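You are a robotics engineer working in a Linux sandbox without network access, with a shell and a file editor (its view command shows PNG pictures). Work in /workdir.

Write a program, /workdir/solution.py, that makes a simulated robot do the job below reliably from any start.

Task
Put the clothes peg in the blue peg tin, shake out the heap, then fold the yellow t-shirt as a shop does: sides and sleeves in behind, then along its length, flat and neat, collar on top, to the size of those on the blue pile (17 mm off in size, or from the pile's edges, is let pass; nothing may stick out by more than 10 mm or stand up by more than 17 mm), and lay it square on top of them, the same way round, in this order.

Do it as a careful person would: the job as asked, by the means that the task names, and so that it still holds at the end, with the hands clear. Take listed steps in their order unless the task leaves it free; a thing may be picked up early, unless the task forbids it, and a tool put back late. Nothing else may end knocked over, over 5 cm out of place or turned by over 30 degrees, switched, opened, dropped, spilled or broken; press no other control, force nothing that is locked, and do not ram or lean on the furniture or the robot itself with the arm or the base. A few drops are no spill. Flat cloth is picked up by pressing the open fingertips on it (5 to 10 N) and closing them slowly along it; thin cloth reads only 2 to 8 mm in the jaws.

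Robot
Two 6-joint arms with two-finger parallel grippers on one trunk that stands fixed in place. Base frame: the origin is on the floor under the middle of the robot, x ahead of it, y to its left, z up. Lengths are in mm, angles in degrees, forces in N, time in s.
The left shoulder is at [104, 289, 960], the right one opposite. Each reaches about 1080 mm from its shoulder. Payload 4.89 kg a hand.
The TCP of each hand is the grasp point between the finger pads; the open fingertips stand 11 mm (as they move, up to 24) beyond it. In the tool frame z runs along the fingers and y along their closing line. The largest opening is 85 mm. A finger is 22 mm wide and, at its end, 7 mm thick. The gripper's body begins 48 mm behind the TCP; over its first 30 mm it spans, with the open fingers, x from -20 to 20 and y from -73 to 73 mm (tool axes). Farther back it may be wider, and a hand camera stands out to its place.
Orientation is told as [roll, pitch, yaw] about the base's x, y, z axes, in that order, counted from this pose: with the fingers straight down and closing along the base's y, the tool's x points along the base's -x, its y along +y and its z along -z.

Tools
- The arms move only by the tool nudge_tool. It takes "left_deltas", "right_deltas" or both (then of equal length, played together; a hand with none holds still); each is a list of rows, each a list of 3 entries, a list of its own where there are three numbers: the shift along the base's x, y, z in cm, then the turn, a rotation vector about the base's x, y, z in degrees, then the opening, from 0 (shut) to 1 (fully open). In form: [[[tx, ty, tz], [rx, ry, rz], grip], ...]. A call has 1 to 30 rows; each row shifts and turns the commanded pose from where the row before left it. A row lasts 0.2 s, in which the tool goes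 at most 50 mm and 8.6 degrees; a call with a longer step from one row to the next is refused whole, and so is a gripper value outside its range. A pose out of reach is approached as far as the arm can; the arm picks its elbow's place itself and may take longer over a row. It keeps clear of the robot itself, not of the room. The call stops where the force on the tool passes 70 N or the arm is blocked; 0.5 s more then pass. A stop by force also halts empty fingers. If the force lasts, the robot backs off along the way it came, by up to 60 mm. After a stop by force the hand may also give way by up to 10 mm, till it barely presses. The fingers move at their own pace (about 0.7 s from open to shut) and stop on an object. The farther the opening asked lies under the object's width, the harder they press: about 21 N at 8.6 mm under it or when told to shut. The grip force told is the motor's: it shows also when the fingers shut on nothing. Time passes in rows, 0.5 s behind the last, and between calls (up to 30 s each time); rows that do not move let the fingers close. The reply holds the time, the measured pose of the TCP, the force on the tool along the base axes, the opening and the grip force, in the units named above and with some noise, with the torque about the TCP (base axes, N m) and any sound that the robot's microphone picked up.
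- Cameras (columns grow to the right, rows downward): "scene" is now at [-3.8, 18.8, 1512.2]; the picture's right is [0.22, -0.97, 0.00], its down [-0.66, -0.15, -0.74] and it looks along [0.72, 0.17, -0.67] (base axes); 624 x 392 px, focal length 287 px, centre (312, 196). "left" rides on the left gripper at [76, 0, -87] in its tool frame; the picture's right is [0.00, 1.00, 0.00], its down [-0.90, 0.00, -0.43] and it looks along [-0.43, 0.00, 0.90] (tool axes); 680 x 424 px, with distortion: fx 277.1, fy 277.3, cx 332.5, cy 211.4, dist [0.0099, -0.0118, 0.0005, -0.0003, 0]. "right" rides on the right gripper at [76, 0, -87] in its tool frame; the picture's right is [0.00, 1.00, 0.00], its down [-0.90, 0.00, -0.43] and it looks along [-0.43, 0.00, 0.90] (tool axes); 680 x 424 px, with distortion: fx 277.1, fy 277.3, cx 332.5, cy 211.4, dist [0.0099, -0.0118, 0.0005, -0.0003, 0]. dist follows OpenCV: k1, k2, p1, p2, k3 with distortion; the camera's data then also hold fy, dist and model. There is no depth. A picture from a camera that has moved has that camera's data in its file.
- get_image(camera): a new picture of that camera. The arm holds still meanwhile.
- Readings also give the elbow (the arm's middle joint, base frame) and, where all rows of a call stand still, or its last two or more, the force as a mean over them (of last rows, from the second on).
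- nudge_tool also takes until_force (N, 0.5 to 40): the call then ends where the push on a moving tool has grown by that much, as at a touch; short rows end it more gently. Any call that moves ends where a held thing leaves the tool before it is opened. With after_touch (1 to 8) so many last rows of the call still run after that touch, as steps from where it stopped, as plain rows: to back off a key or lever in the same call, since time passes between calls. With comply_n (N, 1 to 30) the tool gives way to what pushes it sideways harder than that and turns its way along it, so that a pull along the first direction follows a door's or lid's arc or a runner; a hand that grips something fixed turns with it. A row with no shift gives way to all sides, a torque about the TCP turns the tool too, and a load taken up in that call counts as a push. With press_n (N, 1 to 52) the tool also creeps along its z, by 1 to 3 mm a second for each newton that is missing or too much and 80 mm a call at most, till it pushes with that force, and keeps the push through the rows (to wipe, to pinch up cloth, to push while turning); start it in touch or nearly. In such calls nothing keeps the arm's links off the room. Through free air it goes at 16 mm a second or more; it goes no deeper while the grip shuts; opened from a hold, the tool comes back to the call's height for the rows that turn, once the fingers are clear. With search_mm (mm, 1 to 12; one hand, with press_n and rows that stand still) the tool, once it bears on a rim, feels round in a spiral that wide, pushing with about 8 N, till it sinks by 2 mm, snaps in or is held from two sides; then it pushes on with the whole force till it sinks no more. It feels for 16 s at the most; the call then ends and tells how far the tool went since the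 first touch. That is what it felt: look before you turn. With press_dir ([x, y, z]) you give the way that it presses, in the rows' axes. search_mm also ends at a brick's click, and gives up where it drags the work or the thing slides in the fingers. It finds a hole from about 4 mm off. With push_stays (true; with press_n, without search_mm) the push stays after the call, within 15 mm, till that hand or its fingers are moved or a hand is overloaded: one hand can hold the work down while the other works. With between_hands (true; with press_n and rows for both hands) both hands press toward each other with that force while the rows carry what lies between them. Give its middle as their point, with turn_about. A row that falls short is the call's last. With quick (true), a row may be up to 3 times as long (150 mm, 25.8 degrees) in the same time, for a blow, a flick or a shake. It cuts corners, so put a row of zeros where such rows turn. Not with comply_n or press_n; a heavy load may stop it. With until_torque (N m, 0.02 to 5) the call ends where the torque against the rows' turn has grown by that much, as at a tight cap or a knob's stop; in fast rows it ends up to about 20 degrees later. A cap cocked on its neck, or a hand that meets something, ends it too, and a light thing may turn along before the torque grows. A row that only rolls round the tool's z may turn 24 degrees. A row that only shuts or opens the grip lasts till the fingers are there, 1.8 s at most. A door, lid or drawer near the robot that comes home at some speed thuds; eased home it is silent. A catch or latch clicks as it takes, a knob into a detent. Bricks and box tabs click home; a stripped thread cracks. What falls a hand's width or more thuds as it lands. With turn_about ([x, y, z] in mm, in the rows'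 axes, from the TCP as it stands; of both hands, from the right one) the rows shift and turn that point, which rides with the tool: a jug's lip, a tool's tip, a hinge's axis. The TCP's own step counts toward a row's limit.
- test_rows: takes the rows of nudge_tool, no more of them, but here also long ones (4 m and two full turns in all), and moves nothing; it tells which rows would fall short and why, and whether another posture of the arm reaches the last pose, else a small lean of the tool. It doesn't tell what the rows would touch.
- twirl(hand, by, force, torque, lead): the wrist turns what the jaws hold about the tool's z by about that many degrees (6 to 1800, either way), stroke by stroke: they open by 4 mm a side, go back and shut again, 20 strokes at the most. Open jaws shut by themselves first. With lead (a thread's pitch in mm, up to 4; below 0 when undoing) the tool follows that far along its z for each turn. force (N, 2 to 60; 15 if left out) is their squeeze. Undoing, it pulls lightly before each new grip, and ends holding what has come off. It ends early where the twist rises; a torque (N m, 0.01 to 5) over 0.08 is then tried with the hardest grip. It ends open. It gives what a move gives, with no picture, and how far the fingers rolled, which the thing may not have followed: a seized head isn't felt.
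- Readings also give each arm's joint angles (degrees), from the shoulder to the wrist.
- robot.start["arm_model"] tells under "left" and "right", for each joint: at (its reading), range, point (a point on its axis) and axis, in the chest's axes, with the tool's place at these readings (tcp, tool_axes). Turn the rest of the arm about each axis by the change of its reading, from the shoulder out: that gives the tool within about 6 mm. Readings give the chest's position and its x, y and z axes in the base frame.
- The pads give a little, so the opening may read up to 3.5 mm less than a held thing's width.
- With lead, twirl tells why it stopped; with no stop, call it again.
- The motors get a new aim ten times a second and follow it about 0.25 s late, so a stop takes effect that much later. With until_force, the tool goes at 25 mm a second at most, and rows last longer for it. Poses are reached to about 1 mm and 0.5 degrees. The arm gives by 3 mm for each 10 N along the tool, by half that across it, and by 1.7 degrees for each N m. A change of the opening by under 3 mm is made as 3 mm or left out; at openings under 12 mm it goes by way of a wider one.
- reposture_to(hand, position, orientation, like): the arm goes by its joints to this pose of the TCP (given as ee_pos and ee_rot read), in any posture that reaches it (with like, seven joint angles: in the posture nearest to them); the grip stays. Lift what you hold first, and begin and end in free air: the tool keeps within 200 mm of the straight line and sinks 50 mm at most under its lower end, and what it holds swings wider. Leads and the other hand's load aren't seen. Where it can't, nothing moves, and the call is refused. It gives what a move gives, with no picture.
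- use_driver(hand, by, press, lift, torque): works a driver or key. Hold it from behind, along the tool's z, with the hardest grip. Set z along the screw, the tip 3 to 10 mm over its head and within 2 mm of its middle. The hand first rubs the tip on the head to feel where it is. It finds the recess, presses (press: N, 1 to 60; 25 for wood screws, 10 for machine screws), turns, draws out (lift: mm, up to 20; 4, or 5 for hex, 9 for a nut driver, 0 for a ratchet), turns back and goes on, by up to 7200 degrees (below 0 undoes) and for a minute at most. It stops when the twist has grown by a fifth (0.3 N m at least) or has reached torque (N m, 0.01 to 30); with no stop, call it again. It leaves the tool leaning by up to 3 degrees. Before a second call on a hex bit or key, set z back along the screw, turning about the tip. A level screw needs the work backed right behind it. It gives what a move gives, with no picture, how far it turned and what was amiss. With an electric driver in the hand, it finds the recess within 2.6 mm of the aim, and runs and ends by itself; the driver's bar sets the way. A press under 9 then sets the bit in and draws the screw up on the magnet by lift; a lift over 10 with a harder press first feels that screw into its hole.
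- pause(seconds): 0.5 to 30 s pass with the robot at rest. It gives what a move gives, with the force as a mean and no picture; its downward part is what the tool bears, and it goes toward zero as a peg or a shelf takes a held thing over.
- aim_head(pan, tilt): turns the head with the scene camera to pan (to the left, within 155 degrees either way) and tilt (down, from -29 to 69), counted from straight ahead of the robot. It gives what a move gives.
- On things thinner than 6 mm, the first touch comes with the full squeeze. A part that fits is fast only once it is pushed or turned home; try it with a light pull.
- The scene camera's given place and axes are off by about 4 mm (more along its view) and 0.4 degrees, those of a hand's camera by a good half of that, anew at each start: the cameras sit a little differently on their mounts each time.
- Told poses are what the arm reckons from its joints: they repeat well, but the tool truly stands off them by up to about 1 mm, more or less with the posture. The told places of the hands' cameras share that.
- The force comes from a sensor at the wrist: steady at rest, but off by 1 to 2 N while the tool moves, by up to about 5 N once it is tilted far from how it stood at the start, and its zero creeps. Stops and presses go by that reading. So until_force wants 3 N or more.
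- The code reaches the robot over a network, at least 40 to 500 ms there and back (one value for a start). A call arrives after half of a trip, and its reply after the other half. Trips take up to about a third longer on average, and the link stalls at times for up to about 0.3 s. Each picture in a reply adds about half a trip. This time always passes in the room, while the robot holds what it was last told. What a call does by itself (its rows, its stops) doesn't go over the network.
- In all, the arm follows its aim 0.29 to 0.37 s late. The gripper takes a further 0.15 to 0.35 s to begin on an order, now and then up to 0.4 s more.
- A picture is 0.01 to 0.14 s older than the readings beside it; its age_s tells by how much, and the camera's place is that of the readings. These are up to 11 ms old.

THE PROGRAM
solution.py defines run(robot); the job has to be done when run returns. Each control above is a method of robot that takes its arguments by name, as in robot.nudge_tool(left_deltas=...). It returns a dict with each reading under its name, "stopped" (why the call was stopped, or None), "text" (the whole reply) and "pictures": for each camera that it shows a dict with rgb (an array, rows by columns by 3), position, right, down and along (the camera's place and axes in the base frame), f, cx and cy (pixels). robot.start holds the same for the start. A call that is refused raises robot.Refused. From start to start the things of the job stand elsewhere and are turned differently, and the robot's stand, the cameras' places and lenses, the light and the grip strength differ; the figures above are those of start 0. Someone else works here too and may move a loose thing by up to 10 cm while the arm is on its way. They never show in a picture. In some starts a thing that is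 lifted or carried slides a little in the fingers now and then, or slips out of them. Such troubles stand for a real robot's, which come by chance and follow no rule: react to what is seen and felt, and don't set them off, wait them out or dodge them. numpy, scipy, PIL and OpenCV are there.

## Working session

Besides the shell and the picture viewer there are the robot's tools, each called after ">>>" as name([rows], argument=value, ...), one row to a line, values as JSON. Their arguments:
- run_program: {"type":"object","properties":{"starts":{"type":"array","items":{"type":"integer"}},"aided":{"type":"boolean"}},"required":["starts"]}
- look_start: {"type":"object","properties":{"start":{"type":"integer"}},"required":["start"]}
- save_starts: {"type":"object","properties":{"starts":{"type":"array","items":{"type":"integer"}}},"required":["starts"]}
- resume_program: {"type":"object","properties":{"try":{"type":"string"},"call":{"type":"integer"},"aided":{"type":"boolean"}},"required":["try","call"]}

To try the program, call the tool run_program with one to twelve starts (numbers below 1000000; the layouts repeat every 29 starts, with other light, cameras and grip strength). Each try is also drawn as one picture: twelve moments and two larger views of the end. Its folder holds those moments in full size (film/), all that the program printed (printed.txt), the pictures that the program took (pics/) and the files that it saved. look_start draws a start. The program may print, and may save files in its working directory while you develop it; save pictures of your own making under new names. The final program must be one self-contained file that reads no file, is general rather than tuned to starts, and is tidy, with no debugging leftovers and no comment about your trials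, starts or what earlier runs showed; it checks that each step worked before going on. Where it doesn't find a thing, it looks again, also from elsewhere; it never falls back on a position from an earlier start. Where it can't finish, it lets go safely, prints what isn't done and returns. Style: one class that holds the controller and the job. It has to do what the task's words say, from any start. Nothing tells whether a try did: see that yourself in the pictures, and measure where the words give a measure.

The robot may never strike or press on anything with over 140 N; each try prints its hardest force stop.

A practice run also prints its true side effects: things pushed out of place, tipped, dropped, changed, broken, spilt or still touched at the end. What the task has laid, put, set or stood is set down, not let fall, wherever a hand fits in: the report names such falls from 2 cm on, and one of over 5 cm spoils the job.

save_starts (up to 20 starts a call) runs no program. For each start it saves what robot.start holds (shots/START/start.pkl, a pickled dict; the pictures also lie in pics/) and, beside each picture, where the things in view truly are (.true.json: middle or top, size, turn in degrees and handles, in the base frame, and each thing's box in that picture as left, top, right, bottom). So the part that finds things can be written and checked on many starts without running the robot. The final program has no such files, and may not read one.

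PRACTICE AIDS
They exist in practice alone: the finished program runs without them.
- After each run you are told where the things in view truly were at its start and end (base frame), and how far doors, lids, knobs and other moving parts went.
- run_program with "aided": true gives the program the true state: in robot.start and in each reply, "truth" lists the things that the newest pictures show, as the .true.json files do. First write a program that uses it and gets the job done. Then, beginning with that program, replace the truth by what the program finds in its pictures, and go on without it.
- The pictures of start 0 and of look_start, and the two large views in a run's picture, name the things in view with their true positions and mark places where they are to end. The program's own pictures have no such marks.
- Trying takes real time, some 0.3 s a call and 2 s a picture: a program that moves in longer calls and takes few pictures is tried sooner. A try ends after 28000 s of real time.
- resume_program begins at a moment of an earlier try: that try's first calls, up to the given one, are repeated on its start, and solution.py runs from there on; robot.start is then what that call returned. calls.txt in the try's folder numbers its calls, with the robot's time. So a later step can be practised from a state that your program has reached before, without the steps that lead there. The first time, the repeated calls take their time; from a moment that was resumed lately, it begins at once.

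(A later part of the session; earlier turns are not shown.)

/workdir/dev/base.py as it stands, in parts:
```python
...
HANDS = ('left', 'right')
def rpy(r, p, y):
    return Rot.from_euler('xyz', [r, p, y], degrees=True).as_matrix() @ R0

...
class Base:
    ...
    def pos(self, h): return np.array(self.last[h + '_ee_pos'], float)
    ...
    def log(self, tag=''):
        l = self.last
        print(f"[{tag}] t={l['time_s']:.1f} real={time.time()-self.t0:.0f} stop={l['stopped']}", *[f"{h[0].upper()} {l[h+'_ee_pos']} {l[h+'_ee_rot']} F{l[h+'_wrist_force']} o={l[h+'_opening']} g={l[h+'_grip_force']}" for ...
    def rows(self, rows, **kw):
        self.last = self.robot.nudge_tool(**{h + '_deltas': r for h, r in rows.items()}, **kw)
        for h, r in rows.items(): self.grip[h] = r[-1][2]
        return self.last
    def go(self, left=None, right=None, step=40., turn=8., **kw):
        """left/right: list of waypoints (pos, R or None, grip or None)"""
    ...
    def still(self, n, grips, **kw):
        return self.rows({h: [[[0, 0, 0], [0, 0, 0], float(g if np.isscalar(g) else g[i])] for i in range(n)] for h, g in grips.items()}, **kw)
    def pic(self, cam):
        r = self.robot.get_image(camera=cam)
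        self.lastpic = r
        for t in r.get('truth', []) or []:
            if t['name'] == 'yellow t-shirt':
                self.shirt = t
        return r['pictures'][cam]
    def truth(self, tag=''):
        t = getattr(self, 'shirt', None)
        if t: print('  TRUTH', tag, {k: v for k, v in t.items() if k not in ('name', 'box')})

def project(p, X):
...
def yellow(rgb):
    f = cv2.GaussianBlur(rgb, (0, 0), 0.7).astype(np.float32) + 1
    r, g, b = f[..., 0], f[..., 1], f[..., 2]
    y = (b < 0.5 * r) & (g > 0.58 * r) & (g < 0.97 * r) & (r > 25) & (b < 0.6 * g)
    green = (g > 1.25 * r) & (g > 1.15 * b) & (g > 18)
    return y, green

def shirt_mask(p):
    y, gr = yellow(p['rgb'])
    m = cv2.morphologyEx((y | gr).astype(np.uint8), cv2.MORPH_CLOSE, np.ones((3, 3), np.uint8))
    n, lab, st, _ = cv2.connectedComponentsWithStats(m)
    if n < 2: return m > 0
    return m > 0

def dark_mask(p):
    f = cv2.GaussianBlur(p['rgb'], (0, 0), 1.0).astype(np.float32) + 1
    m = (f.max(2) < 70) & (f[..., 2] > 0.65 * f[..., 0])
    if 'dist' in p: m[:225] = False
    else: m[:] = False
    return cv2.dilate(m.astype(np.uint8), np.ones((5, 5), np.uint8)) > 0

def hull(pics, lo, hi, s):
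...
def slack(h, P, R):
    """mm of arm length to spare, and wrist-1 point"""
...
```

View /workdir/dev/v.png

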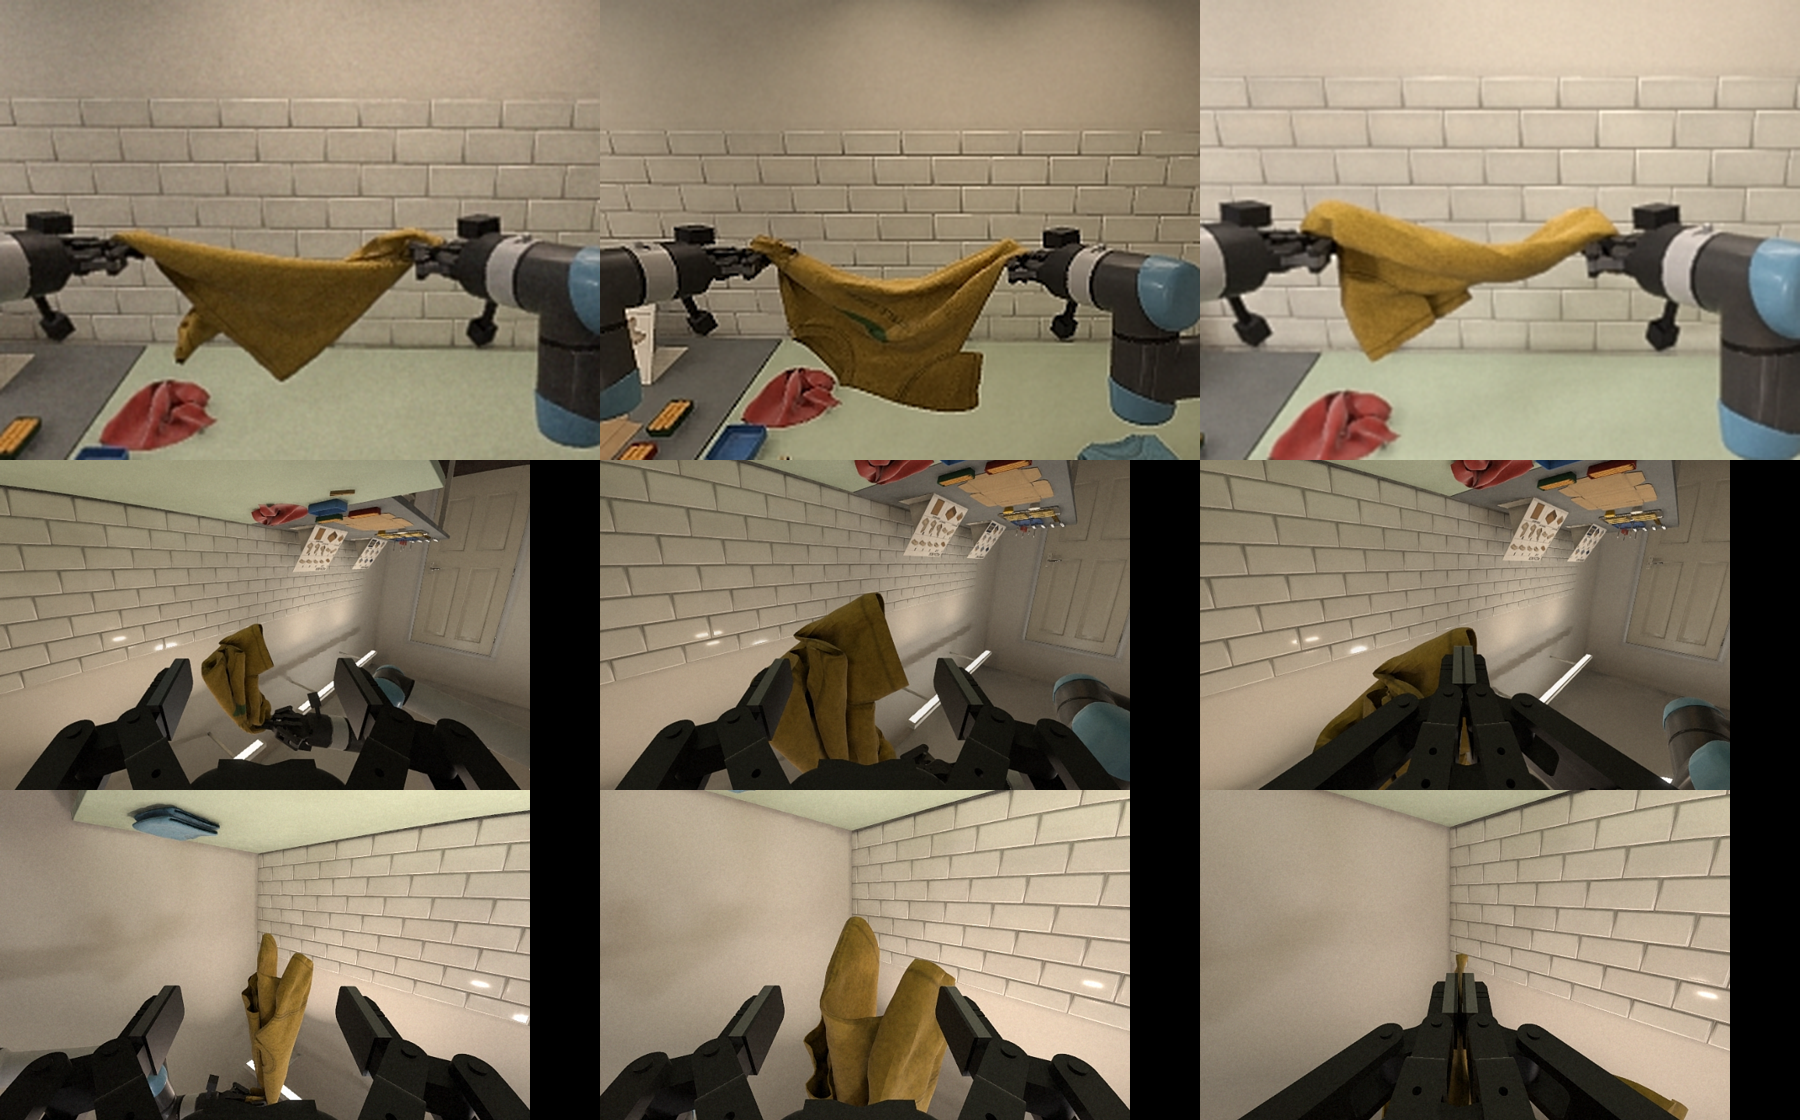

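```bash
cd /workdir; cat > dev/util.py <<'E'
import json, glob, numpy as np, cv2
from PIL import Image
def load(f):
    p = {k: (np.array(v) if isinstance(v, list) else v) for k, v in json.load(open(f[:-4] + '.json')).items()}
    p['rgb'] = np.array(Image.open(f).convert('RGB')); p['file'] = f
    return p
def save(a, f='dev/v.png'): Image.fromarray(np.ascontiguousarray(a)).save(f)
def grid(ims, cols):
    h = max(i.shape[0] for i in ims); w = max(i.shape[1] for i in ims)
    S = np.zeros((h * ((len(ims) + cols - 1) // cols), w * cols, 3), np.uint8)
    for k, i in enumerate(ims): S[h * (k // cols):h * (k // cols) + i.shape[0], w * (k % cols):w * (k % cols) + i.shape[1]] = i
    return S
def label(a, t):
    a = np.ascontiguousarray(a); cv2.putText(a, str(t), (3, 14), cv2.FONT_HERSHEY_SIMPLEX, 0.5, (0, 0, 0), 3); cv2.putText(a, str(t), (3, 14), cv2.FONT_HERSHEY_SIMPLEX, 0.5, (0, 255, 255), 1); return a
E
python3 - <<'E'
exec(open('dev/base.py').read()); exec(open('dev/util.py').read())
ims=[]
for f in ['009_scene','010_right']:
    p=load(f'runs/005_start0/pics/{f}.png'); y,g=yellow(p['rgb']); a=p['rgb'].copy(); a[y]=(255,0,255); a[g]=(0,255,0)
    for X in ([731,-23,1072],[784,22,1078]):
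        u,v=project(p,X); cv2.circle(a,(int(u),int(v)),3,(255,255,255),1)
    ims.append(a)
save(grid(ims,2))
E
```

```text
(no output)
```

View /workdir/dev/v.png

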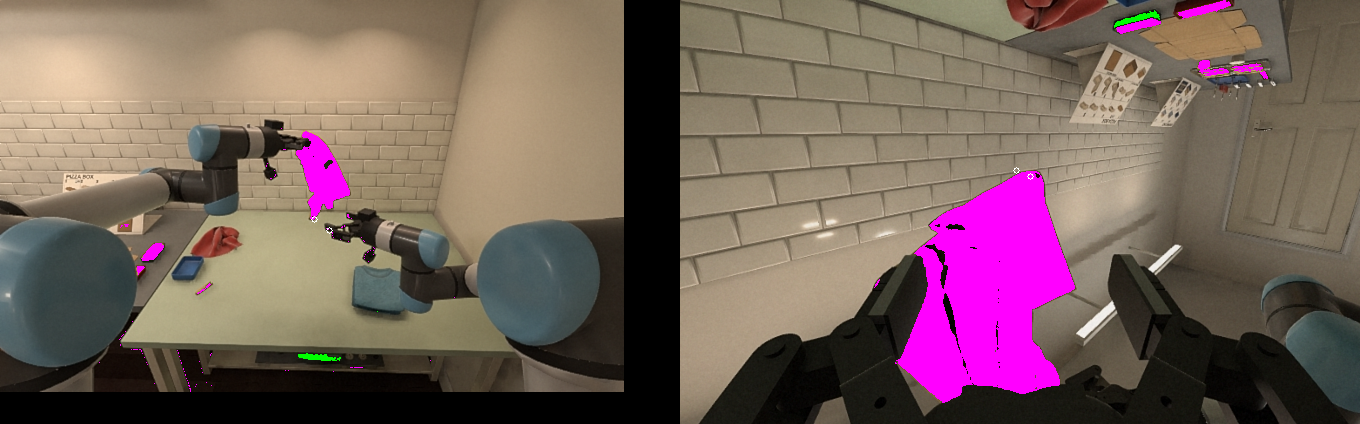

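```bash
cd /workdir; python3 - <<'E'
s=open('dev/base.py').read()
a=s.index('def shirt_mask'); b=s.index('def dark_mask')
s=s[:a]+'''def shirt_mask(p):
    if 'mask' not in p:
        y, gr = yellow(p['rgb'])
        m = cv2.morphologyEx((y | gr).astype(np.uint8), cv2.MORPH_OPEN, np.ones((2, 2), np.uint8))
        m = cv2.morphologyEx(m, cv2.MORPH_CLOSE, np.ones((3, 3), np.uint8))
        n, lab, st, _ = cv2.connectedComponentsWithStats(m)
        area = np.bincount(lab[y], minlength=n); area[0] = 0
        p['mask'] = np.isin(lab, np.flatnonzero(area > max(40, 0.15 * area.max())))
    return p['mask']

'''+s[b:]
s=s.replace('''        print(f"[{tag}] t=''','''        self.say(f"[{tag}] n={self.n} t=''').replace(''' for h in HANDS], flush=True)''',''' for h in HANDS])
    def say(self, *a):
        with open('log.txt', 'a') as f: print(*a, file=f)''')
s=s.replace("if t: print('  TRUTH'","if t: self.say('  TRUTH'").replace("k not in ('name', 'box')","k not in ('name', 'box', 'corners')")
s=s.replace("        for h, r in rows.items(): self.grip[h] = r[-1][2]","        self.n += 1\n        for h, r in rows.items(): self.grip[h] = r[-1][2]")
s=s.replace("        self.lastpic = r\n","        self.lastpic = r; self.n += 1\n")
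s+='''
def ortho(p, z=742., x0=1100., y0=550., s=1.5, w=640, h=380):
    v, u = np.mgrid[:h, :w]
    X = np.stack([x0 - v * s, y0 - u * s, np.full((h, w), z)], -1)
    a, b = project(p, X)
    return cv2.remap(p['rgb'], a.astype(np.float32), b.astype(np.float32), cv2.INTER_CUBIC)
'''
open('dev/base.py','w').write(s)
E
cat > dev/e3.py <<'E'
SG = {'left': 1, 'right': -1}
OTHER = {'left': 'right', 'right': 'left'}
HX, HY = 780., 80.
def side(h, pitch=-80, yaw=45): return rpy(0, pitch, -yaw * SG[h])
def wait_pose(h, z=980): return ([HX - 220, HY + 230 * SG[h], z], side(h))
def shake(b, hs, n=2, a=9):
    up = [[0, 0, a], [0, 0, 0], 0]; dn = [[0, 0, -a], [0, 0, 0], 0]; z = [[0,0,0],[0,0,0],0]
    b.rows({h: [up, dn] * n + [z] for h in hs}, quick=True)
def lowest(b, pics, top):
    V = hull(pics, (HX - 140, HY - 140, 800), (HX + 170, HY + 140, top), 6.)
    z0 = np.sort(V[:, 2])[2]
    low = V[V[:, 2] < z0 + 8]
    c = low[np.argmin(np.linalg.norm(low - np.median(low, 0), axis=1))]
    near = V[(V[:, 2] < z0 + 26) & (np.linalg.norm(V[:, :2] - c[:2], axis=1) < 35)]
    return np.array([*near[:, :2].mean(0), z0], float)
def take_lowest(b, h):
    o = OTHER[h]
    R = side(h); z = R[:, 2]
    s = b.pic('scene'); p1 = b.pic(h); b.truth('hang')
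    tip = lowest(b, [s, p1], b.pos(o)[2]); b.say('tip1', tip)
    tip[2] = max(tip[2], 915)
    b.go(**{h: (tip + [0, 0, 10] - 110 * z, R, 1.0)}, step=48); b.log('pre')
    s = b.pic('scene'); p2 = b.pic(h); b.truth('pre')
    tip = lowest(b, [s, p2], b.pos(o)[2]); b.say('tip2', tip)
    if tip[2] < 900: raise RuntimeError('dropped')
    t = tip + [0, 0, 18] + 3 * z
    b.go(**{h: [(t - 70 * z,), (t,), (None, None, 0.0)]}, step=35); b.log('took')
    return b.last[h + '_opening'] > 0.8
def look(b, tag):
    b.go(left=[(b.pos('left') + [0, 0, 60], None, 1.0), ([800, 260, 1100], rpy(0, 3, 0))], right=[(b.pos('right') + [0, 0, 60], None, 1.0), ([800, -30, 1100], rpy(0, 3, 0))], step=48)
    ps = [b.pic(h) for h in HANDS]; b.truth(tag)
    cv2.imwrite(f'top_{b.n:03d}_{tag}.png', np.hstack([ortho(p) for p in ps])[..., ::-1])
def pinch(b, P, Rs, op=0.4):
    b.go(**{h: [([*P[h][:2], 840], Rs[h], op), ([*P[h][:2], 775],)] for h in P}, step=48); b.log('over')
    b.go(**{h: ([*P[h][:2], 764],) for h in P}, step=8); b.log('down')
    b.still(3, {h: op for h in P}, press_n=7); b.log('press')
    b.still(3, {h: [0.27, 0.15, 0.0] for h in P}, press_n=7); b.log('pinch')
def run(robot):
    b = Base(robot)
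    variant = int(abs(b.pos('left')[0]) * 10) % 2
    b.say('variant', variant)
    b.go(left=([810, 50, 920], rpy(0, 0, -30)), right=wait_pose('right'), step=48)
    robot.aim_head(pan=5, tilt=28); b.n += 1
    b.go(left=[([810, 50, 825],), (None, None, 0.0)]); b.log('grab')
    b.go(left=[([800, 50, 1000],), ([HX, HY, 1300], side('left'))], step=48); b.log('lift')
    hold = 'left'
    for k in range(5):
        h = OTHER[hold]
        if not take_lowest(b, h):
            b.go(**{h: (*wait_pose(h), 1.0)}, step=48); continue
        L = np.linalg.norm(b.pos('left') - b.pos('right')); b.say('L', L)
        if L > 385 and k > 0: break
        b.go(**{hold: (None, None, 1.0)})
        b.go(**{hold: [(wait_pose(hold)[0][:2] + [b.pos(hold)[2]],), wait_pose(hold)], h: [(b.pos(h) + [0, 0, 150],), ([HX, HY, 1390], side(h))]}, step=48); b.log('swap')
        hold = h
        shake(b, [h]); b.log('shake')
    pl, pr = b.pos('left'), b.pos('right')
    w = L / 2 - 5; m = (pl[2] + pr[2]) / 2; up = 1 if hold == 'right' else -1
    def arc(a): return np.array([0, w * np.sin(np.radians(a)), -up * w * np.cos(np.radians(a))])
    C = lambda a: np.array([HX + 70 * a / 90, HY + 80 * a / 90, m + (1080 - m) * a / 90])
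    b.go(left=[(C(a) + arc(a), side('left', -80 + 40 * a / 90)) for a in (30, 60, 90)], right=[(C(a) - arc(a), side('right', -80 + 40 * a / 90)) for a in (30, 60, 90)], step=48); b.log('spread')
    b.pic('scene'); b.truth('spread')
    b.go(**{h: [([860, 160 + SG[h] * w, 990],), ([660, 160 + SG[h] * w, 785],), (None, None, 0.6)] for h in HANDS}, step=35); b.log('laid')
    look(b, 'diag')
    c = np.array(b.shirt['own_corners'], float); mid = np.array(b.shirt['centre'], float)
    pts = c[2:4] if variant == 0 else c[0:2]
    pts = pts[np.argsort(-pts[:, 1])]
    P = {}
    for h, q in zip(HANDS, pts):
        d = mid[:2] - q[:2]; P[h] = q[:2] + 22 * d / np.linalg.norm(d)
    d = P['left'] - P['right']; ang = np.degrees(np.arctan2(-d[0], d[1]))
    Rs = {h: rpy(0, 0, ang - 90 * SG[h]) for h in HANDS}
    b.say('P', P, ang, [slack(h, [*P[h], 764], Rs[h])[0] for h in HANDS])
    pinch(b, P, Rs)
    w = 172 if variant == 0 else 110
    b.go(**{h: [([*P[h], 860],), ([800, 160 + SG[h] * w, 1130], rpy(0, 0, -90 * SG[h]))] for h in HANDS}, step=48); b.log('lifted')
    b.pic('scene'); b.truth('lifted')
    shake(b, HANDS)
    b.pic('scene'); b.truth('shaken')
    H = 275 if variant == 0 else 320
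    b.go(**{h: [([680 + H * .75, 160 + SG[h] * w, 765 + H],), ([680 + H * .5, 160 + SG[h] * w, 765 + H * .55],), ([690, 160 + SG[h] * w, 790],), ([650, 160 + SG[h] * w, 770],), (None, None, 0.5)] for h in HANDS}, step=35); b.log('laid')
    look(b, 'flat')
E
cat dev/base.py dev/e3.py > solution.py; python3 - <<'E'
import pickle
for s in range(12):
    d=pickle.load(open(f'/workdir/shots/{s}/start.pkl','rb')); print(s,int(abs(d['left_ee_pos'][0])*10)%2,end='; ')
E
python3 -m py_compile solution.py
```

```text
0 0; 1 1; 2 0; 3 0; 4 0; 5 0; 6 0; 7 1; 8 1; 9 1; 10 0; 11 1; 
```

>>> run_program(starts=[0,1,2,3,4,5,6,7,8,11,12,15], aided=true)

```text
start 0: the program ran to its end; ended at 81 s after 37 calls; force stops 0; side effects: none; picture: runs/006_start0/film.png
truly, at the start (base frame, mm): clothes peg middle [817.0, 438.0, 745.0], turned -122.0 degrees; peg tin top [920.0, 540.0, 744.0], turned -90.0 degrees; yellow t-shirt middle [807.0, 36.0, 772.0], its own corners (two of the hem, then the upper outer ends) [[886.0, 40.0, 741.0], [814.0, 31.0, 741.0], [758.0, 134.0, 741.0], [862.0, -41.0, 741.0]], the middle of its top edge [723.0, 58.0, 745.0], 21% lying open
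truly, at the end (base frame, mm): clothes peg middle [817.0, 438.0, 745.0], turned -122.0 degrees; peg tin top [920.0, 540.0, 744.0], turned -90.0 degrees; yellow t-shirt middle [822.0, 202.0, 758.0], its own corners (two of the hem, then the upper outer ends) [[788.0, 407.0, 749.0], [806.0, 150.0, 741.0], [790.0, -42.0, 741.0], [839.0, 360.0, 741.0]], the middle of its top edge [810.0, 181.0, 763.0], 31% lying open; folded blue t-shirt middle [825.0, -219.0, 771.0], turned -99.0 degrees; folded blue t-shirt middle [835.0, -223.0, 750.0], turned -101.0 degrees

start 1: the program ran to its end; ended at 67 s after 38 calls; force stops 0; side effects: none; picture: runs/006_start1/film.png
truly, at the start (base frame, mm): clothes peg middle [792.0, 417.0, 745.0], turned -99.0 degrees; peg tin top [920.0, 540.0, 744.0], turned -90.0 degrees; yellow t-shirt middle [813.0, 54.0, 772.0], its own corners (two of the hem, then the upper outer ends) [[734.0, 50.0, 741.0], [806.0, 59.0, 741.0], [862.0, -44.0, 741.0], [758.0, 131.0, 741.0]], the middle of its top edge [897.0, 32.0, 745.0], 20% lying open
truly, at the end (base frame, mm): clothes peg middle [792.0, 417.0, 745.0], turned -99.0 degrees; peg tin top [920.0, 540.0, 744.0], turned -90.0 degrees; yellow t-shirt middle [740.0, 161.0, 749.0], its own corners (two of the hem, then the upper outer ends) [[818.0, 216.0, 756.0], [630.0, 354.0, 742.0], [862.0, 271.0, 741.0], [633.0, -50.0, 741.0]], the middle of its top edge [866.0, 37.0, 742.0], 61% lying open; blue peg tin middle [920.0, 540.0, 755.0], turned -90.0 degrees

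start 2: the program ran to its end; ended at 65 s after 37 calls; force stops 0; side effects: none; picture: runs/006_start2/film.png
truly, at the start (base frame, mm): clothes peg middle [784.0, 458.0, 745.0], turned -87.0 degrees; peg tin top [920.0, 540.0, 744.0], turned -90.0 degrees; yellow t-shirt middle [813.0, 54.0, 772.0], its own corners (two of the hem, then the upper outer ends) [[734.0, 50.0, 741.0], [806.0, 59.0, 741.0], [862.0, -44.0, 741.0], [758.0, 131.0, 741.0]], the middle of its top edge [897.0, 32.0, 745.0], 20% lying open
truly, at the end (base frame, mm): clothes peg middle [784.0, 458.0, 745.0], turned -87.0 degrees; peg tin top [920.0, 540.0, 744.0], turned -90.0 degrees; yellow t-shirt middle [809.0, 206.0, 768.0], its own corners (two of the hem, then the upper outer ends) [[834.0, 188.0, 742.0], [857.0, 289.0, 741.0], [831.0, 372.0, 772.0], [782.0, -27.0, 756.0]], the middle of its top edge [769.0, 147.0, 775.0], 22% lying open; folded blue t-shirt middle [841.0, -298.0, 771.0], turned -94.0 degrees

start 3: the program ran to its end; ended at 78 s after 37 calls; force stops 0; side effects: none; picture: runs/006_start3/film.png
truly, at the start (base frame, mm): clothes peg middle [861.0, 412.0, 745.0], turned -111.0 degrees; peg tin top [920.0, 540.0, 744.0], turned -90.0 degrees; yellow t-shirt middle [813.0, 54.0, 772.0], its own corners (two of the hem, then the upper outer ends) [[734.0, 50.0, 741.0], [806.0, 59.0, 741.0], [862.0, -44.0, 741.0], [758.0, 131.0, 741.0]], the middle of its top edge [897.0, 32.0, 745.0], 20% lying open
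truly, at the end (base frame, mm): clothes peg middle [861.0, 412.0, 745.0], turned -111.0 degrees; peg tin top [920.0, 540.0, 744.0], turned -90.0 degrees; yellow t-shirt middle [820.0, 239.0, 763.0], its own corners (two of the hem, then the upper outer ends) [[789.0, 172.0, 741.0], [786.0, 428.0, 742.0], [834.0, 401.0, 757.0], [789.0, 26.0, 741.0]], the middle of its top edge [828.0, 256.0, 750.0], 26% lying open

start 4: the program ran to its end; ended at 79 s after 37 calls; force stops 0; side effects: none; picture: runs/006_start4/film.png
truly, at the start (base frame, mm): clothes peg middle [878.0, 439.0, 745.0], turned -75.0 degrees; peg tin top [920.0, 540.0, 744.0], turned -90.0 degrees; yellow t-shirt middle [813.0, 54.0, 772.0], its own corners (two of the hem, then the upper outer ends) [[734.0, 50.0, 741.0], [806.0, 59.0, 741.0], [862.0, -44.0, 741.0], [758.0, 131.0, 741.0]], the middle of its top edge [897.0, 32.0, 745.0], 20% lying open; folded blue t-shirt middle [768.0, -245.0, 771.0], turned -65.0 degrees; folded blue t-shirt middle [775.0, -239.0, 750.0], turned -67.0 degrees
truly, at the end (base frame, mm): clothes peg middle [878.0, 439.0, 745.0], turned -75.0 degrees; peg tin top [920.0, 540.0, 744.0], turned -90.0 degrees; yellow t-shirt middle [816.0, 251.0, 762.0], its own corners (two of the hem, then the upper outer ends) [[847.0, 257.0, 742.0], [856.0, 306.0, 742.0], [737.0, 305.0, 769.0], [780.0, 30.0, 741.0]], the middle of its top edge [751.0, 284.0, 742.0], 32% lying open; folded blue t-shirt middle [768.0, -245.0, 771.0], turned -65.0 degrees; folded blue t-shirt middle [775.0, -239.0, 750.0], turned -67.0 degrees

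start 5: the program ran to its end; ended at 78 s after 37 calls; force stops 0; side effects: none; picture: runs/006_start5/film.png
truly, at the start (base frame, mm): clothes peg middle [929.0, 383.0, 745.0], turned -76.0 degrees; peg tin top [920.0, 540.0, 744.0], turned -90.0 degrees; yellow t-shirt middle [807.0, 36.0, 772.0], its own corners (two of the hem, then the upper outer ends) [[886.0, 40.0, 741.0], [814.0, 31.0, 741.0], [758.0, 134.0, 741.0], [862.0, -41.0, 741.0]], the middle of its top edge [723.0, 58.0, 745.0], 21% lying open; folded blue t-shirt middle [747.0, -334.0, 771.0], turned -88.0 degrees
truly, at the end (base frame, mm): clothes peg middle [929.0, 383.0, 745.0], turned -76.0 degrees; peg tin top [920.0, 540.0, 744.0], turned -90.0 degrees; yellow t-shirt middle [795.0, 133.0, 758.0], its own corners (two of the hem, then the upper outer ends) [[797.0, 277.0, 741.0], [798.0, -10.0, 741.0], [739.0, -85.0, 741.0], [840.0, 356.0, 748.0]], the middle of its top edge [784.0, 120.0, 760.0], 29% lying open

start 6: the program ran to its end; ended at 69 s after 37 calls; force stops 0; side effects: none; picture: runs/006_start6/film.png
truly, at the start (base frame, mm): clothes peg middle [865.0, 429.0, 745.0], turned -88.0 degrees; peg tin top [920.0, 540.0, 744.0], turned -90.0 degrees; yellow t-shirt middle [810.0, 58.0, 775.0], its own corners (two of the hem, then the upper outer ends) [[817.0, 102.0, 741.0], [837.0, 52.0, 742.0], [820.0, -58.0, 741.0], [752.0, 98.0, 741.0]], the middle of its top edge [809.0, 29.0, 796.0], 18% lying open
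truly, at the end (base frame, mm): clothes peg middle [865.0, 429.0, 745.0], turned -88.0 degrees; peg tin top [920.0, 540.0, 744.0], turned -90.0 degrees; yellow t-shirt middle [807.0, 129.0, 760.0], its own corners (two of the hem, then the upper outer ends) [[817.0, -32.0, 742.0], [862.0, 40.0, 748.0], [835.0, 359.0, 744.0], [846.0, -22.0, 757.0]], the middle of its top edge [880.0, 206.0, 742.0], 30% lying open; folded blue t-shirt middle [852.0, -308.0, 771.0], turned -71.0 degrees; folded blue t-shirt middle [861.0, -298.0, 750.0], turned -74.0 degrees

start 7: the program ran to its end; ended at 68 s after 37 calls; force stops 0; side effects: none; picture: runs/006_start7/film.png
truly, at the start (base frame, mm): clothes peg middle [836.0, 448.0, 745.0], turned -110.0 degrees; peg tin top [920.0, 540.0, 744.0], turned -90.0 degrees; yellow t-shirt middle [810.0, 58.0, 775.0], its own corners (two of the hem, then the upper outer ends) [[817.0, 102.0, 741.0], [837.0, 52.0, 742.0], [820.0, -58.0, 741.0], [752.0, 98.0, 741.0]], the middle of its top edge [809.0, 29.0, 796.0], 18% lying open; folded blue t-shirt middle [789.0, -245.0, 771.0], turned -115.0 degrees; folded blue t-shirt middle [798.0, -240.0, 750.0], turned -117.0 degrees
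truly, at the end (base frame, mm): clothes peg middle [836.0, 448.0, 745.0], turned -110.0 degrees; peg tin top [920.0, 540.0, 744.0], turned -90.0 degrees; yellow t-shirt middle [842.0, 217.0, 760.0], its own corners (two of the hem, then the upper outer ends) [[767.0, -5.0, 745.0], [892.0, 210.0, 770.0], [841.0, 315.0, 741.0], [858.0, 194.0, 741.0]], the middle of its top edge [912.0, 326.0, 774.0], 30% lying open; folded blue t-shirt middle [789.0, -245.0, 771.0], turned -115.0 degrees; folded blue t-shirt middle [798.0, -240.0, 750.0], turned -117.0 degrees

start 8: the program ran to its end; ended at 59 s after 37 calls; force stops 0; side effects: none; picture: runs/006_start8/film.png
truly, at the start (base frame, mm): clothes peg middle [900.0, 415.0, 745.0], turned -106.0 degrees; peg tin top [920.0, 540.0, 744.0], turned -90.0 degrees; yellow t-shirt middle [807.0, 36.0, 772.0], its own corners (two of the hem, then the upper outer ends) [[886.0, 40.0, 741.0], [814.0, 31.0, 741.0], [758.0, 134.0, 741.0], [862.0, -41.0, 741.0]], the middle of its top edge [723.0, 58.0, 745.0], 21% lying open; folded blue t-shirt middle [781.0, -363.0, 771.0], turned -109.0 degrees
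truly, at the end (base frame, mm): clothes peg middle [900.0, 415.0, 745.0], turned -106.0 degrees; peg tin top [920.0, 540.0, 744.0], turned -90.0 degrees; yellow t-shirt middle [749.0, 158.0, 750.0], its own corners (two of the hem, then the upper outer ends) [[635.0, 377.0, 742.0], [807.0, 211.0, 742.0], [633.0, -43.0, 741.0], [865.0, 266.0, 741.0]], the middle of its top edge [865.0, 29.0, 745.0], 54% lying open; blue peg tin middle [920.0, 540.0, 755.0], turned -90.0 degrees

start 11: the program ran to its end; ended at 126 s after 67 calls; force stops 0; side effects: none; picture: runs/006_start11/film.png
truly, at the start (base frame, mm): clothes peg middle [787.0, 456.0, 745.0], turned -67.0 degrees; peg tin top [920.0, 540.0, 744.0], turned -90.0 degrees; yellow t-shirt middle [810.0, 32.0, 775.0], its own corners (two of the hem, then the upper outer ends) [[803.0, -12.0, 741.0], [783.0, 38.0, 742.0], [800.0, 148.0, 741.0], [868.0, -8.0, 741.0]], the middle of its top edge [811.0, 62.0, 796.0], 18% lying open; folded blue t-shirt middle [758.0, -248.0, 771.0], turned -85.0 degrees; folded blue t-shirt middle [770.0, -240.0, 750.0], turned -87.0 degrees; blue peg tin middle [920.0, 540.0, 755.0], turned -90.0 degrees
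truly, at the end (base frame, mm): clothes peg middle [787.0, 456.0, 745.0], turned -67.0 degrees; peg tin top [920.0, 540.0, 744.0], turned -90.0 degrees; yellow t-shirt middle [813.0, 194.0, 761.0], its own corners (two of the hem, then the upper outer ends) [[719.0, 32.0, 742.0], [787.0, 264.0, 748.0], [781.0, 236.0, 741.0], [827.0, 186.0, 741.0]], the middle of its top edge [921.0, 280.0, 742.0], 30% lying open; folded blue t-shirt middle [758.0, -248.0, 771.0], turned -85.0 degrees; folded blue t-shirt middle [770.0, -240.0, 750.0], turned -87.0 degrees

start 12: the program ran to its end; ended at 70 s after 37 calls; force stops 0; side effects: none; picture: runs/006_start12/film.png
truly, at the start (base frame, mm): clothes peg middle [834.0, 451.0, 745.0], turned -114.0 degrees; peg tin top [920.0, 540.0, 744.0], turned -90.0 degrees; yellow t-shirt middle [810.0, 58.0, 775.0], its own corners (two of the hem, then the upper outer ends) [[817.0, 102.0, 741.0], [837.0, 52.0, 742.0], [820.0, -58.0, 741.0], [752.0, 98.0, 741.0]], the middle of its top edge [809.0, 29.0, 796.0], 18% lying open; folded blue t-shirt middle [844.0, -220.0, 771.0], turned -100.0 degrees; folded blue t-shirt middle [854.0, -223.0, 750.0], turned -103.0 degrees; blue peg tin middle [920.0, 540.0, 755.0], turned -90.0 degrees
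truly, at the end (base frame, mm): clothes peg middle [834.0, 451.0, 745.0], turned -114.0 degrees; peg tin top [920.0, 540.0, 744.0], turned -90.0 degrees; yellow t-shirt middle [807.0, 150.0, 761.0], its own corners (two of the hem, then the upper outer ends) [[808.0, -3.0, 746.0], [769.0, 264.0, 742.0], [787.0, 384.0, 741.0], [802.0, -16.0, 758.0]], the middle of its top edge [814.0, 166.0, 749.0], 28% lying open; folded blue t-shirt middle [844.0, -220.0, 771.0], turned -100.0 degrees; folded blue t-shirt middle [854.0, -223.0, 750.0], turned -103.0 degrees

start 15: the program ran to its end; ended at 112 s after 55 calls; force stops 0; side effects: none; picture: runs/006_start15/film.png
truly, at the start (base frame, mm): clothes peg middle [824.0, 456.0, 745.0], turned -116.0 degrees; peg tin top [920.0, 540.0, 744.0], turned -90.0 degrees; yellow t-shirt middle [810.0, 32.0, 775.0], its own corners (two of the hem, then the upper outer ends) [[803.0, -12.0, 741.0], [783.0, 38.0, 742.0], [800.0, 148.0, 741.0], [868.0, -8.0, 741.0]], the middle of its top edge [811.0, 62.0, 796.0], 18% lying open
truly, at the end (base frame, mm): clothes peg middle [824.0, 456.0, 745.0], turned -116.0 degrees; peg tin top [920.0, 540.0, 744.0], turned -90.0 degrees; yellow t-shirt middle [811.0, 154.0, 753.0], its own corners (two of the hem, then the upper outer ends) [[762.0, 369.0, 742.0], [891.0, 207.0, 756.0], [842.0, -111.0, 742.0], [896.0, 312.0, 746.0]], the middle of its top edge [774.0, 102.0, 742.0], 40% lying open; folded blue t-shirt middle [831.0, -306.0, 771.0], turned -121.0 degrees
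```

```bash
cd /workdir; for d in runs/006*; do echo $d $(grep -E "^(variant|L )" $d/log.txt | cut -c1-9 | tr '\n' ' ') $(grep -E "^\[" $d/log.txt | tail -1 | cut -c1-45) $(grep "TRUTH flat" $d/log.txt | grep -o "lies_open.\{8\}"); done
```

```text
runs/006_start0 variant 0 L 228.703 L 401.134 [laid] n=34 t=77.7 real=1031 stop=None L [813 lies_open': 0.31,
runs/006_start1 variant 1 L 255.450 L 424.659 [laid] n=35 t=64.7 real=787 stop=None L [705. lies_open': 0.61,
runs/006_start11 variant 1 L 272.430 L 350.573 L 351.492 L 378.371 L 343.513 [laid] n=64 t=124.1 real=1555 stop=None L [82 lies_open': 0.3,
runs/006_start12 variant 0 L 346.984 L 418.964 [laid] n=34 t=68.0 real=1029 stop=None L [801 lies_open': 0.28,
runs/006_start15 variant 0 L 265.535 L 335.583 L 135.489 L 400.038 [laid] n=52 t=109.1 real=1390 stop=None L [81 lies_open': 0.4,
runs/006_start2 variant 0 L 254.768 L 405.264 [laid] n=34 t=63.5 real=1026 stop=None L [813 lies_open': 0.22,
runs/006_start3 variant 0 L 256.848 L 413.029 [laid] n=34 t=75.3 real=1071 stop=None L [813 lies_open': 0.26,
runs/006_start4 variant 0 L 255.638 L 396.056 [laid] n=34 t=76.7 real=1185 stop=None L [814 lies_open': 0.32,
runs/006_start5 variant 0 L 228.583 L 398.029 [laid] n=34 t=75.0 real=1108 stop=None L [813 lies_open': 0.29,
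runs/006_start6 variant 0 L 341.131 L 418.915 [laid] n=34 t=67.2 real=1070 stop=None L [801 lies_open': 0.3,
runs/006_start7 variant 1 L 339.485 L 403.276 [laid] n=34 t=65.2 real=846 stop=None L [822. lies_open': 0.3,
runs/006_start8 variant 1 L 229.776 L 415.544 [laid] n=34 t=57.2 real=731 stop=None L [696. lies_open': 0.54,
```

```bash
cd /workdir; grep -E "^\[|^P" runs/006_start0/log.txt | tail -9 | cut -c1-290; grep -E "^\[|^P" runs/006_start1/log.txt | tail -8 | cut -c1-290; grep -h "stop=[^N]" runs/006*/log.txt | cut -c1-170 | head -8; python3 - <<'E'
exec(open('dev/util.py').read())
ims=[]
for s in [0,1,2,3,4,5,6,7,8,11,12,15]:
    f=sorted(glob.glob(f'runs/006_start{s}/top_*'))
    for g in f: ims.append(label(cv2.resize(np.array(Image.open(g))[60:360,60:460],None,fx=.75,fy=.75,interpolation=cv2.INTER_AREA),f'{s} {g[-8:-4]}'))
save(grid(ims,6))
E
```

```text
[spread] n=20 t=46.9 real=648 stop=None L [849.4, 355.8, 1079.9] [0.2, -40.2, -45.3] F[-1.7, -2.4, -0.5] o=2.7 g=7.7 R [850.2, -35.1, 1080.0] [-0.4, -40.0, 45.5] F[-0.9, 2.0, -0.3] o=3.3 g=4.5
[laid] n=22 t=51.9 real=707 stop=None L [661.1, 355.1, 785.3] [-0.1, -39.9, -44.9] F[-1.7, -2.2, -0.2] o=50.7 g=0.0 R [660.2, -36.0, 785.4] [-0.2, -39.9, 45.2] F[-0.7, 1.7, -0.5] o=50.7 g=0.0
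P {'left': array([860.70504745, 272.18657448]), 'right': array([655.4246943, -24.6266743])} -34.668296980732855 [np.float64(112.36467913191939), np.float64(213.18071980522598)]
[over] n=26 t=60.8 real=742 stop=None L [860.7, 272.7, 775.3] [-0.3, 0.1, -124.7] F[0.3, -0.5, 0.0] o=33.6 g=0.1 R [655.5, -25.7, 774.8] [-0.3, 0.1, 55.2] F[0.3, 0.6, 0.3] o=34.5 g=0.1
[down] n=27 t=62.1 real=760 stop=None L [861.4, 272.2, 767.6] [0.1, 0.3, -124.7] F[0.5, 0.1, 6.1] o=34.5 g=0.6 R [655.7, -24.4, 766.2] [-0.5, 0.0, 55.2] F[-0.5, -0.9, 3.8] o=34.5 g=0.2
[press] n=28 t=63.8 real=780 stop=None L [861.6, 272.2, 767.4] [0.2, 0.4, -124.7] F[0.4, -0.2, 6.5] o=34.5 g=0.9 R [656.1, -24.4, 765.9] [-0.5, -0.1, 55.1] F[-1.3, -1.1, 6.0] o=34.5 g=0.4
[pinch] n=29 t=71.3 real=938 stop=None L [861.9, 271.6, 769.3] [0.2, 0.1, -124.8] F[0.3, -1.7, 6.8] o=6.3 g=6.0 R [656.5, -24.6, 767.0] [-0.5, -0.5, 55.5] F[0.5, -1.1, 7.7] o=4.8 g=20.9
[lifted] n=30 t=74.3 real=996 stop=None L [798.2, 332.8, 1125.8] [-0.2, -0.4, -89.8] F[-0.2, -0.1, -1.2] o=4.8 g=2.6 R [784.5, -13.2, 1100.9] [0.2, 0.3, 86.5] F[-0.1, 0.0, -0.1] o=4.8 g=21.7
[laid] n=34 t=77.7 real=1031 stop=None L [813.1, 332.2, 1186.7] [-0.4, -0.4, -89.8] F[0.0, -0.6, -0.7] o=4.8 g=2.3 R [790.4, -15.0, 1098.1] [-0.4, 0.1, 86.4] F[0.0, -0.1, -0.6] o=4.8 g=20.8
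[laid] n=22 t=44.8 real=728 stop=None L [660.4, 367.3, 784.8] [0.1, -40.1, -45.0] F[1.2, 1.9, 0.1] o=51.2 g=0.0 R [660.9, -47.7, 784.7] [-0.2, -40.1, 44.9] F[-0.3, 0.4, 0.1] o=50.7 g=0.0
P {'left': array([640.89371948, 334.88647401]), 'right': array([800.02032105, 203.32202126])} 50.41636141856306 [np.float64(343.1625235254444), np.float64(-42.46172145423611)]
[over] n=26 t=51.2 real=762 stop=None L [738.0, 289.7, 998.3] [-0.2, 2.0, -15.3] F[0.4, -0.4, -0.1] o=34.4 g=0.1 R [794.3, 52.4, 999.0] [0.7, 0.6, 51.4] F[-0.4, -0.6, -0.2] o=33.6 g=0.1
[down] n=28 t=56.1 real=769 stop=None L [693.9, 310.3, 891.7] [-0.3, 2.0, -15.3] F[0.3, 0.4, 0.5] o=34.4 g=0.1 R [794.1, 109.7, 904.2] [0.5, -0.1, 51.7] F[-0.3, -0.5, 0.1] o=33.6 g=0.0
[press] n=29 t=57.6 real=771 stop=None L [693.4, 310.0, 883.8] [-0.3, 2.1, -15.3] F[0.6, 0.1, 0.3] o=34.4 g=0.1 R [794.1, 109.8, 895.8] [0.5, 0.0, 51.7] F[-0.5, -0.3, 0.4] o=33.6 g=0.0
[pinch] n=30 t=60.5 real=776 stop=None L [693.2, 309.9, 872.3] [-0.2, 2.1, -15.3] F[-0.2, -0.3, 0.3] o=0.0 g=27.6 R [794.1, 109.8, 886.5] [0.5, 0.0, 51.7] F[-0.4, -0.3, 0.3] o=0.0 g=27.2
[lifted] n=31 t=61.7 real=778 stop=None L [674.9, 318.4, 868.5] [-0.3, 2.0, -15.3] F[0.5, 0.6, 0.5] o=0.0 g=27.1 R [793.8, 119.5, 883.9] [0.4, -0.3, 51.7] F[-0.3, -0.2, 0.3] o=0.0 g=27.4
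[laid] n=35 t=64.7 real=787 stop=None L [705.9, 312.2, 974.2] [-0.2, 2.1, -15.3] F[-0.2, 0.6, -0.1] o=0.0 g=27.3 R [795.6, 114.6, 901.9] [0.4, -1.0, 51.7] F[-0.3, -0.2, -0.3] o=0.0 g=27.2
```

View /workdir/dev/v.png

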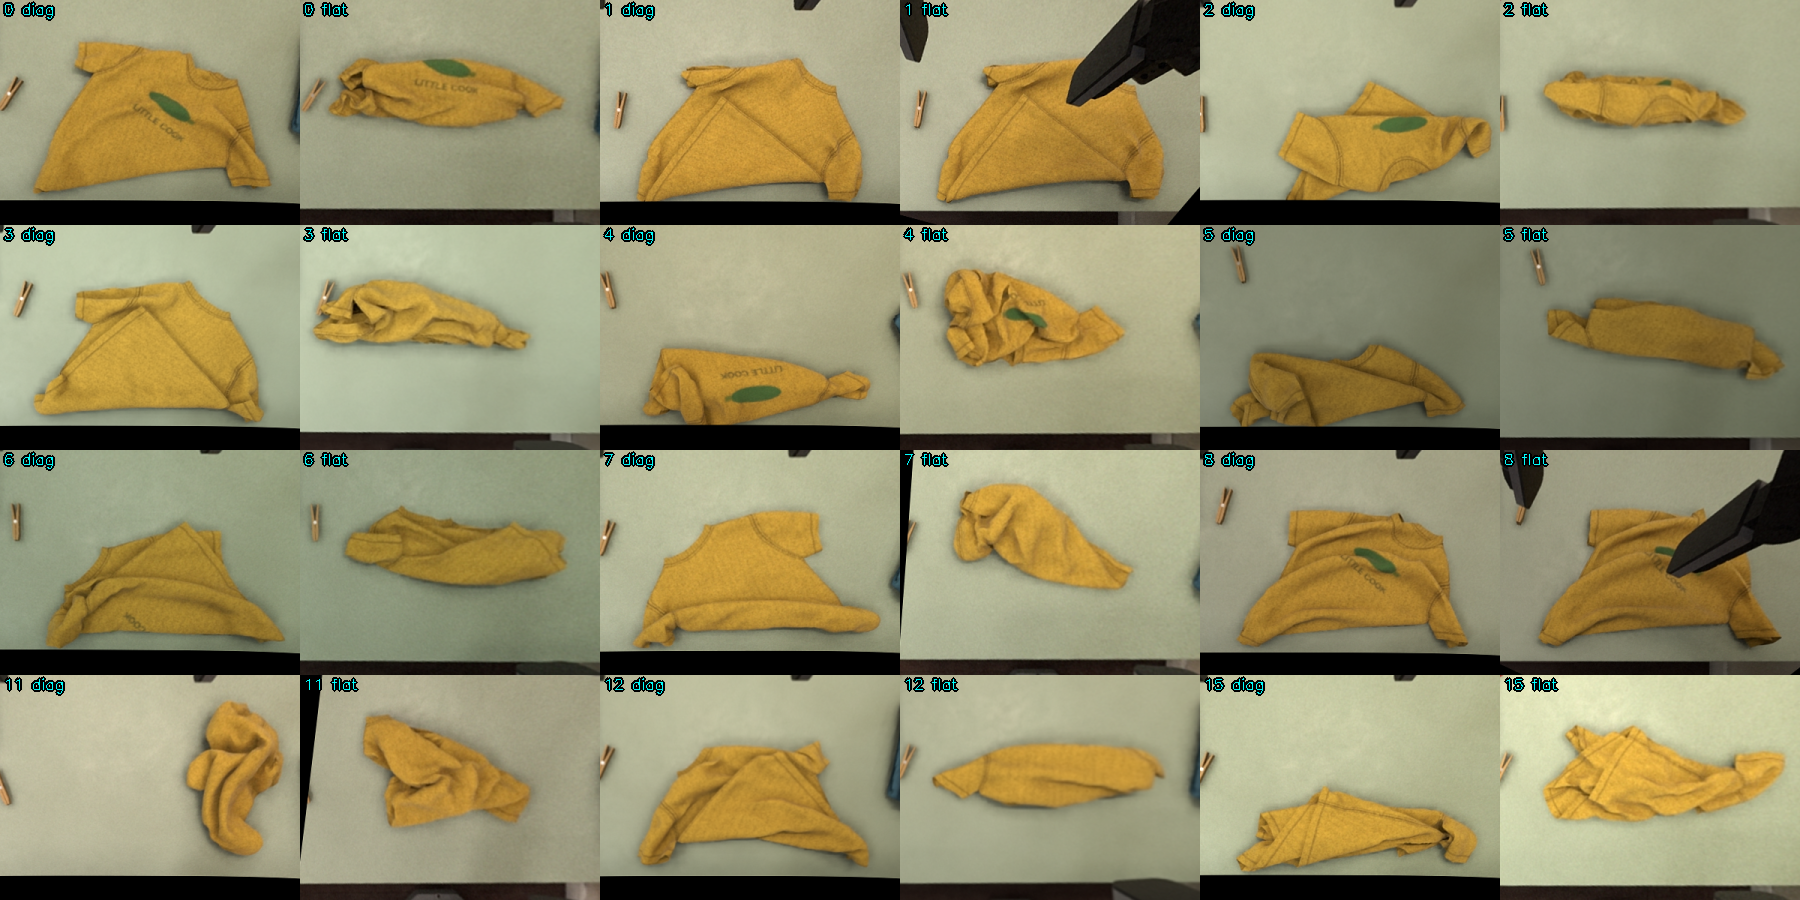

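```bash
cd /workdir; cat > dev/e4.py <<'E'
import re
SG = {'left': 1, 'right': -1}
def extra(r):
    return ' | '.join(l for l in r['text'].split('\n') if not re.match(r'(time_s|left_|right_|chest|head)', l))
def run(robot):
    b = Base(robot)
    def go(tag, **k):
        t = b.last['time_s']
        b.go(**k, step=48); b.log(tag); b.say('   dt', round(b.last['time_s'] - t, 1), extra(b.last), b.last['left_joint angles'], b.last['right_joint angles'])
    go('a', left=([800, 260, 1100], rpy(0, 3, 0)), right=([800, -30, 1100], rpy(0, 3, 0)))
    go('b', left=([800, 332, 1000], rpy(0, 0, -90)), right=([800, -12, 1000], rpy(0, 0, 90)))
    go('c', left=([800, 332, 1130],), right=([800, -12, 1130],))
    go('d', left=([880, 332, 1040],), right=([880, -12, 1040],))
    go('e', left=([700, 250, 950],), right=([700, 50, 950],))
    go('f', left=([700, 200, 950],), right=([700, 100, 950],))
    go('g', left=([700, 300, 950], rpy(0,0,0)), right=([700, 0, 950], rpy(0,0,0)))
    go('h', left=([700, 200, 950], rpy(0,0,0)), right=([700, 100, 950], rpy(0,0,0)))
    go('i', left=([700, 200, 950], rpy(-30,0,0)), right=([700, 100, 950], rpy(30,0,0)))
    go('j', left=([700, 300, 950], rpy(0,0,0)), right=([700, 0, 950], rpy(0,0,0)))
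    r = robot.test_rows(left_deltas=[[[0,-12,0],[0,0,0],1]], right_deltas=[[[0,12,0],[0,0,0],1]]); b.say(r)
    r = robot.test_rows(right_deltas=[[[30,0,0],[0,0,0],1]]); b.say(r)
E
cat dev/base.py dev/e4.py > solution.py; grep -E "^(2[4-9]|3[0-5]) " runs/006_start0/calls.txt | tr '\n' ';'
```

```text
24 55.5 s get_image;25 56.0 s get_image;26 60.8 s nudge_tool;27 62.1 s nudge_tool;28 63.8 s nudge_tool;29 71.3 s nudge_tool;30 74.3 s nudge_tool;31 74.6 s get_image;32 76.0 s nudge_tool;33 76.3 s get_image;34 77.7 s nudge_tool;35 79.8 s nudge_tool;
```

>>> run_program(starts=[0], aided=true)

```text
start 0: the program ran to its end; ended at 22 s after 12 calls; force stops 0; side effects: none; picture: runs/007_start0/film.png
truly, at the start (base frame, mm): clothes peg middle [817.0, 438.0, 745.0], turned -122.0 degrees; peg tin top [920.0, 540.0, 744.0], turned -90.0 degrees; yellow t-shirt middle [807.0, 36.0, 772.0], its own corners (two of the hem, then the upper outer ends) [[886.0, 40.0, 741.0], [814.0, 31.0, 741.0], [758.0, 134.0, 741.0], [862.0, -41.0, 741.0]], the middle of its top edge [723.0, 58.0, 745.0], 21% lying open
truly, at the end (base frame, mm): clothes peg middle [817.0, 438.0, 745.0], turned -122.0 degrees; peg tin top [920.0, 540.0, 744.0], turned -90.0 degrees; yellow t-shirt middle [807.0, 36.0, 772.0], its own corners (two of the hem, then the upper outer ends) [[886.0, 40.0, 741.0], [814.0, 31.0, 741.0], [758.0, 134.0, 741.0], [862.0, -41.0, 741.0]], the middle of its top edge [723.0, 58.0, 745.0], 21% lying open; folded blue t-shirt middle [825.0, -219.0, 771.0], turned -99.0 degrees; folded blue t-shirt middle [835.0, -223.0, 750.0], turned -101.0 degrees; blue peg tin middle [920.0, 540.0, 755.0], turned -90.0 degrees
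```

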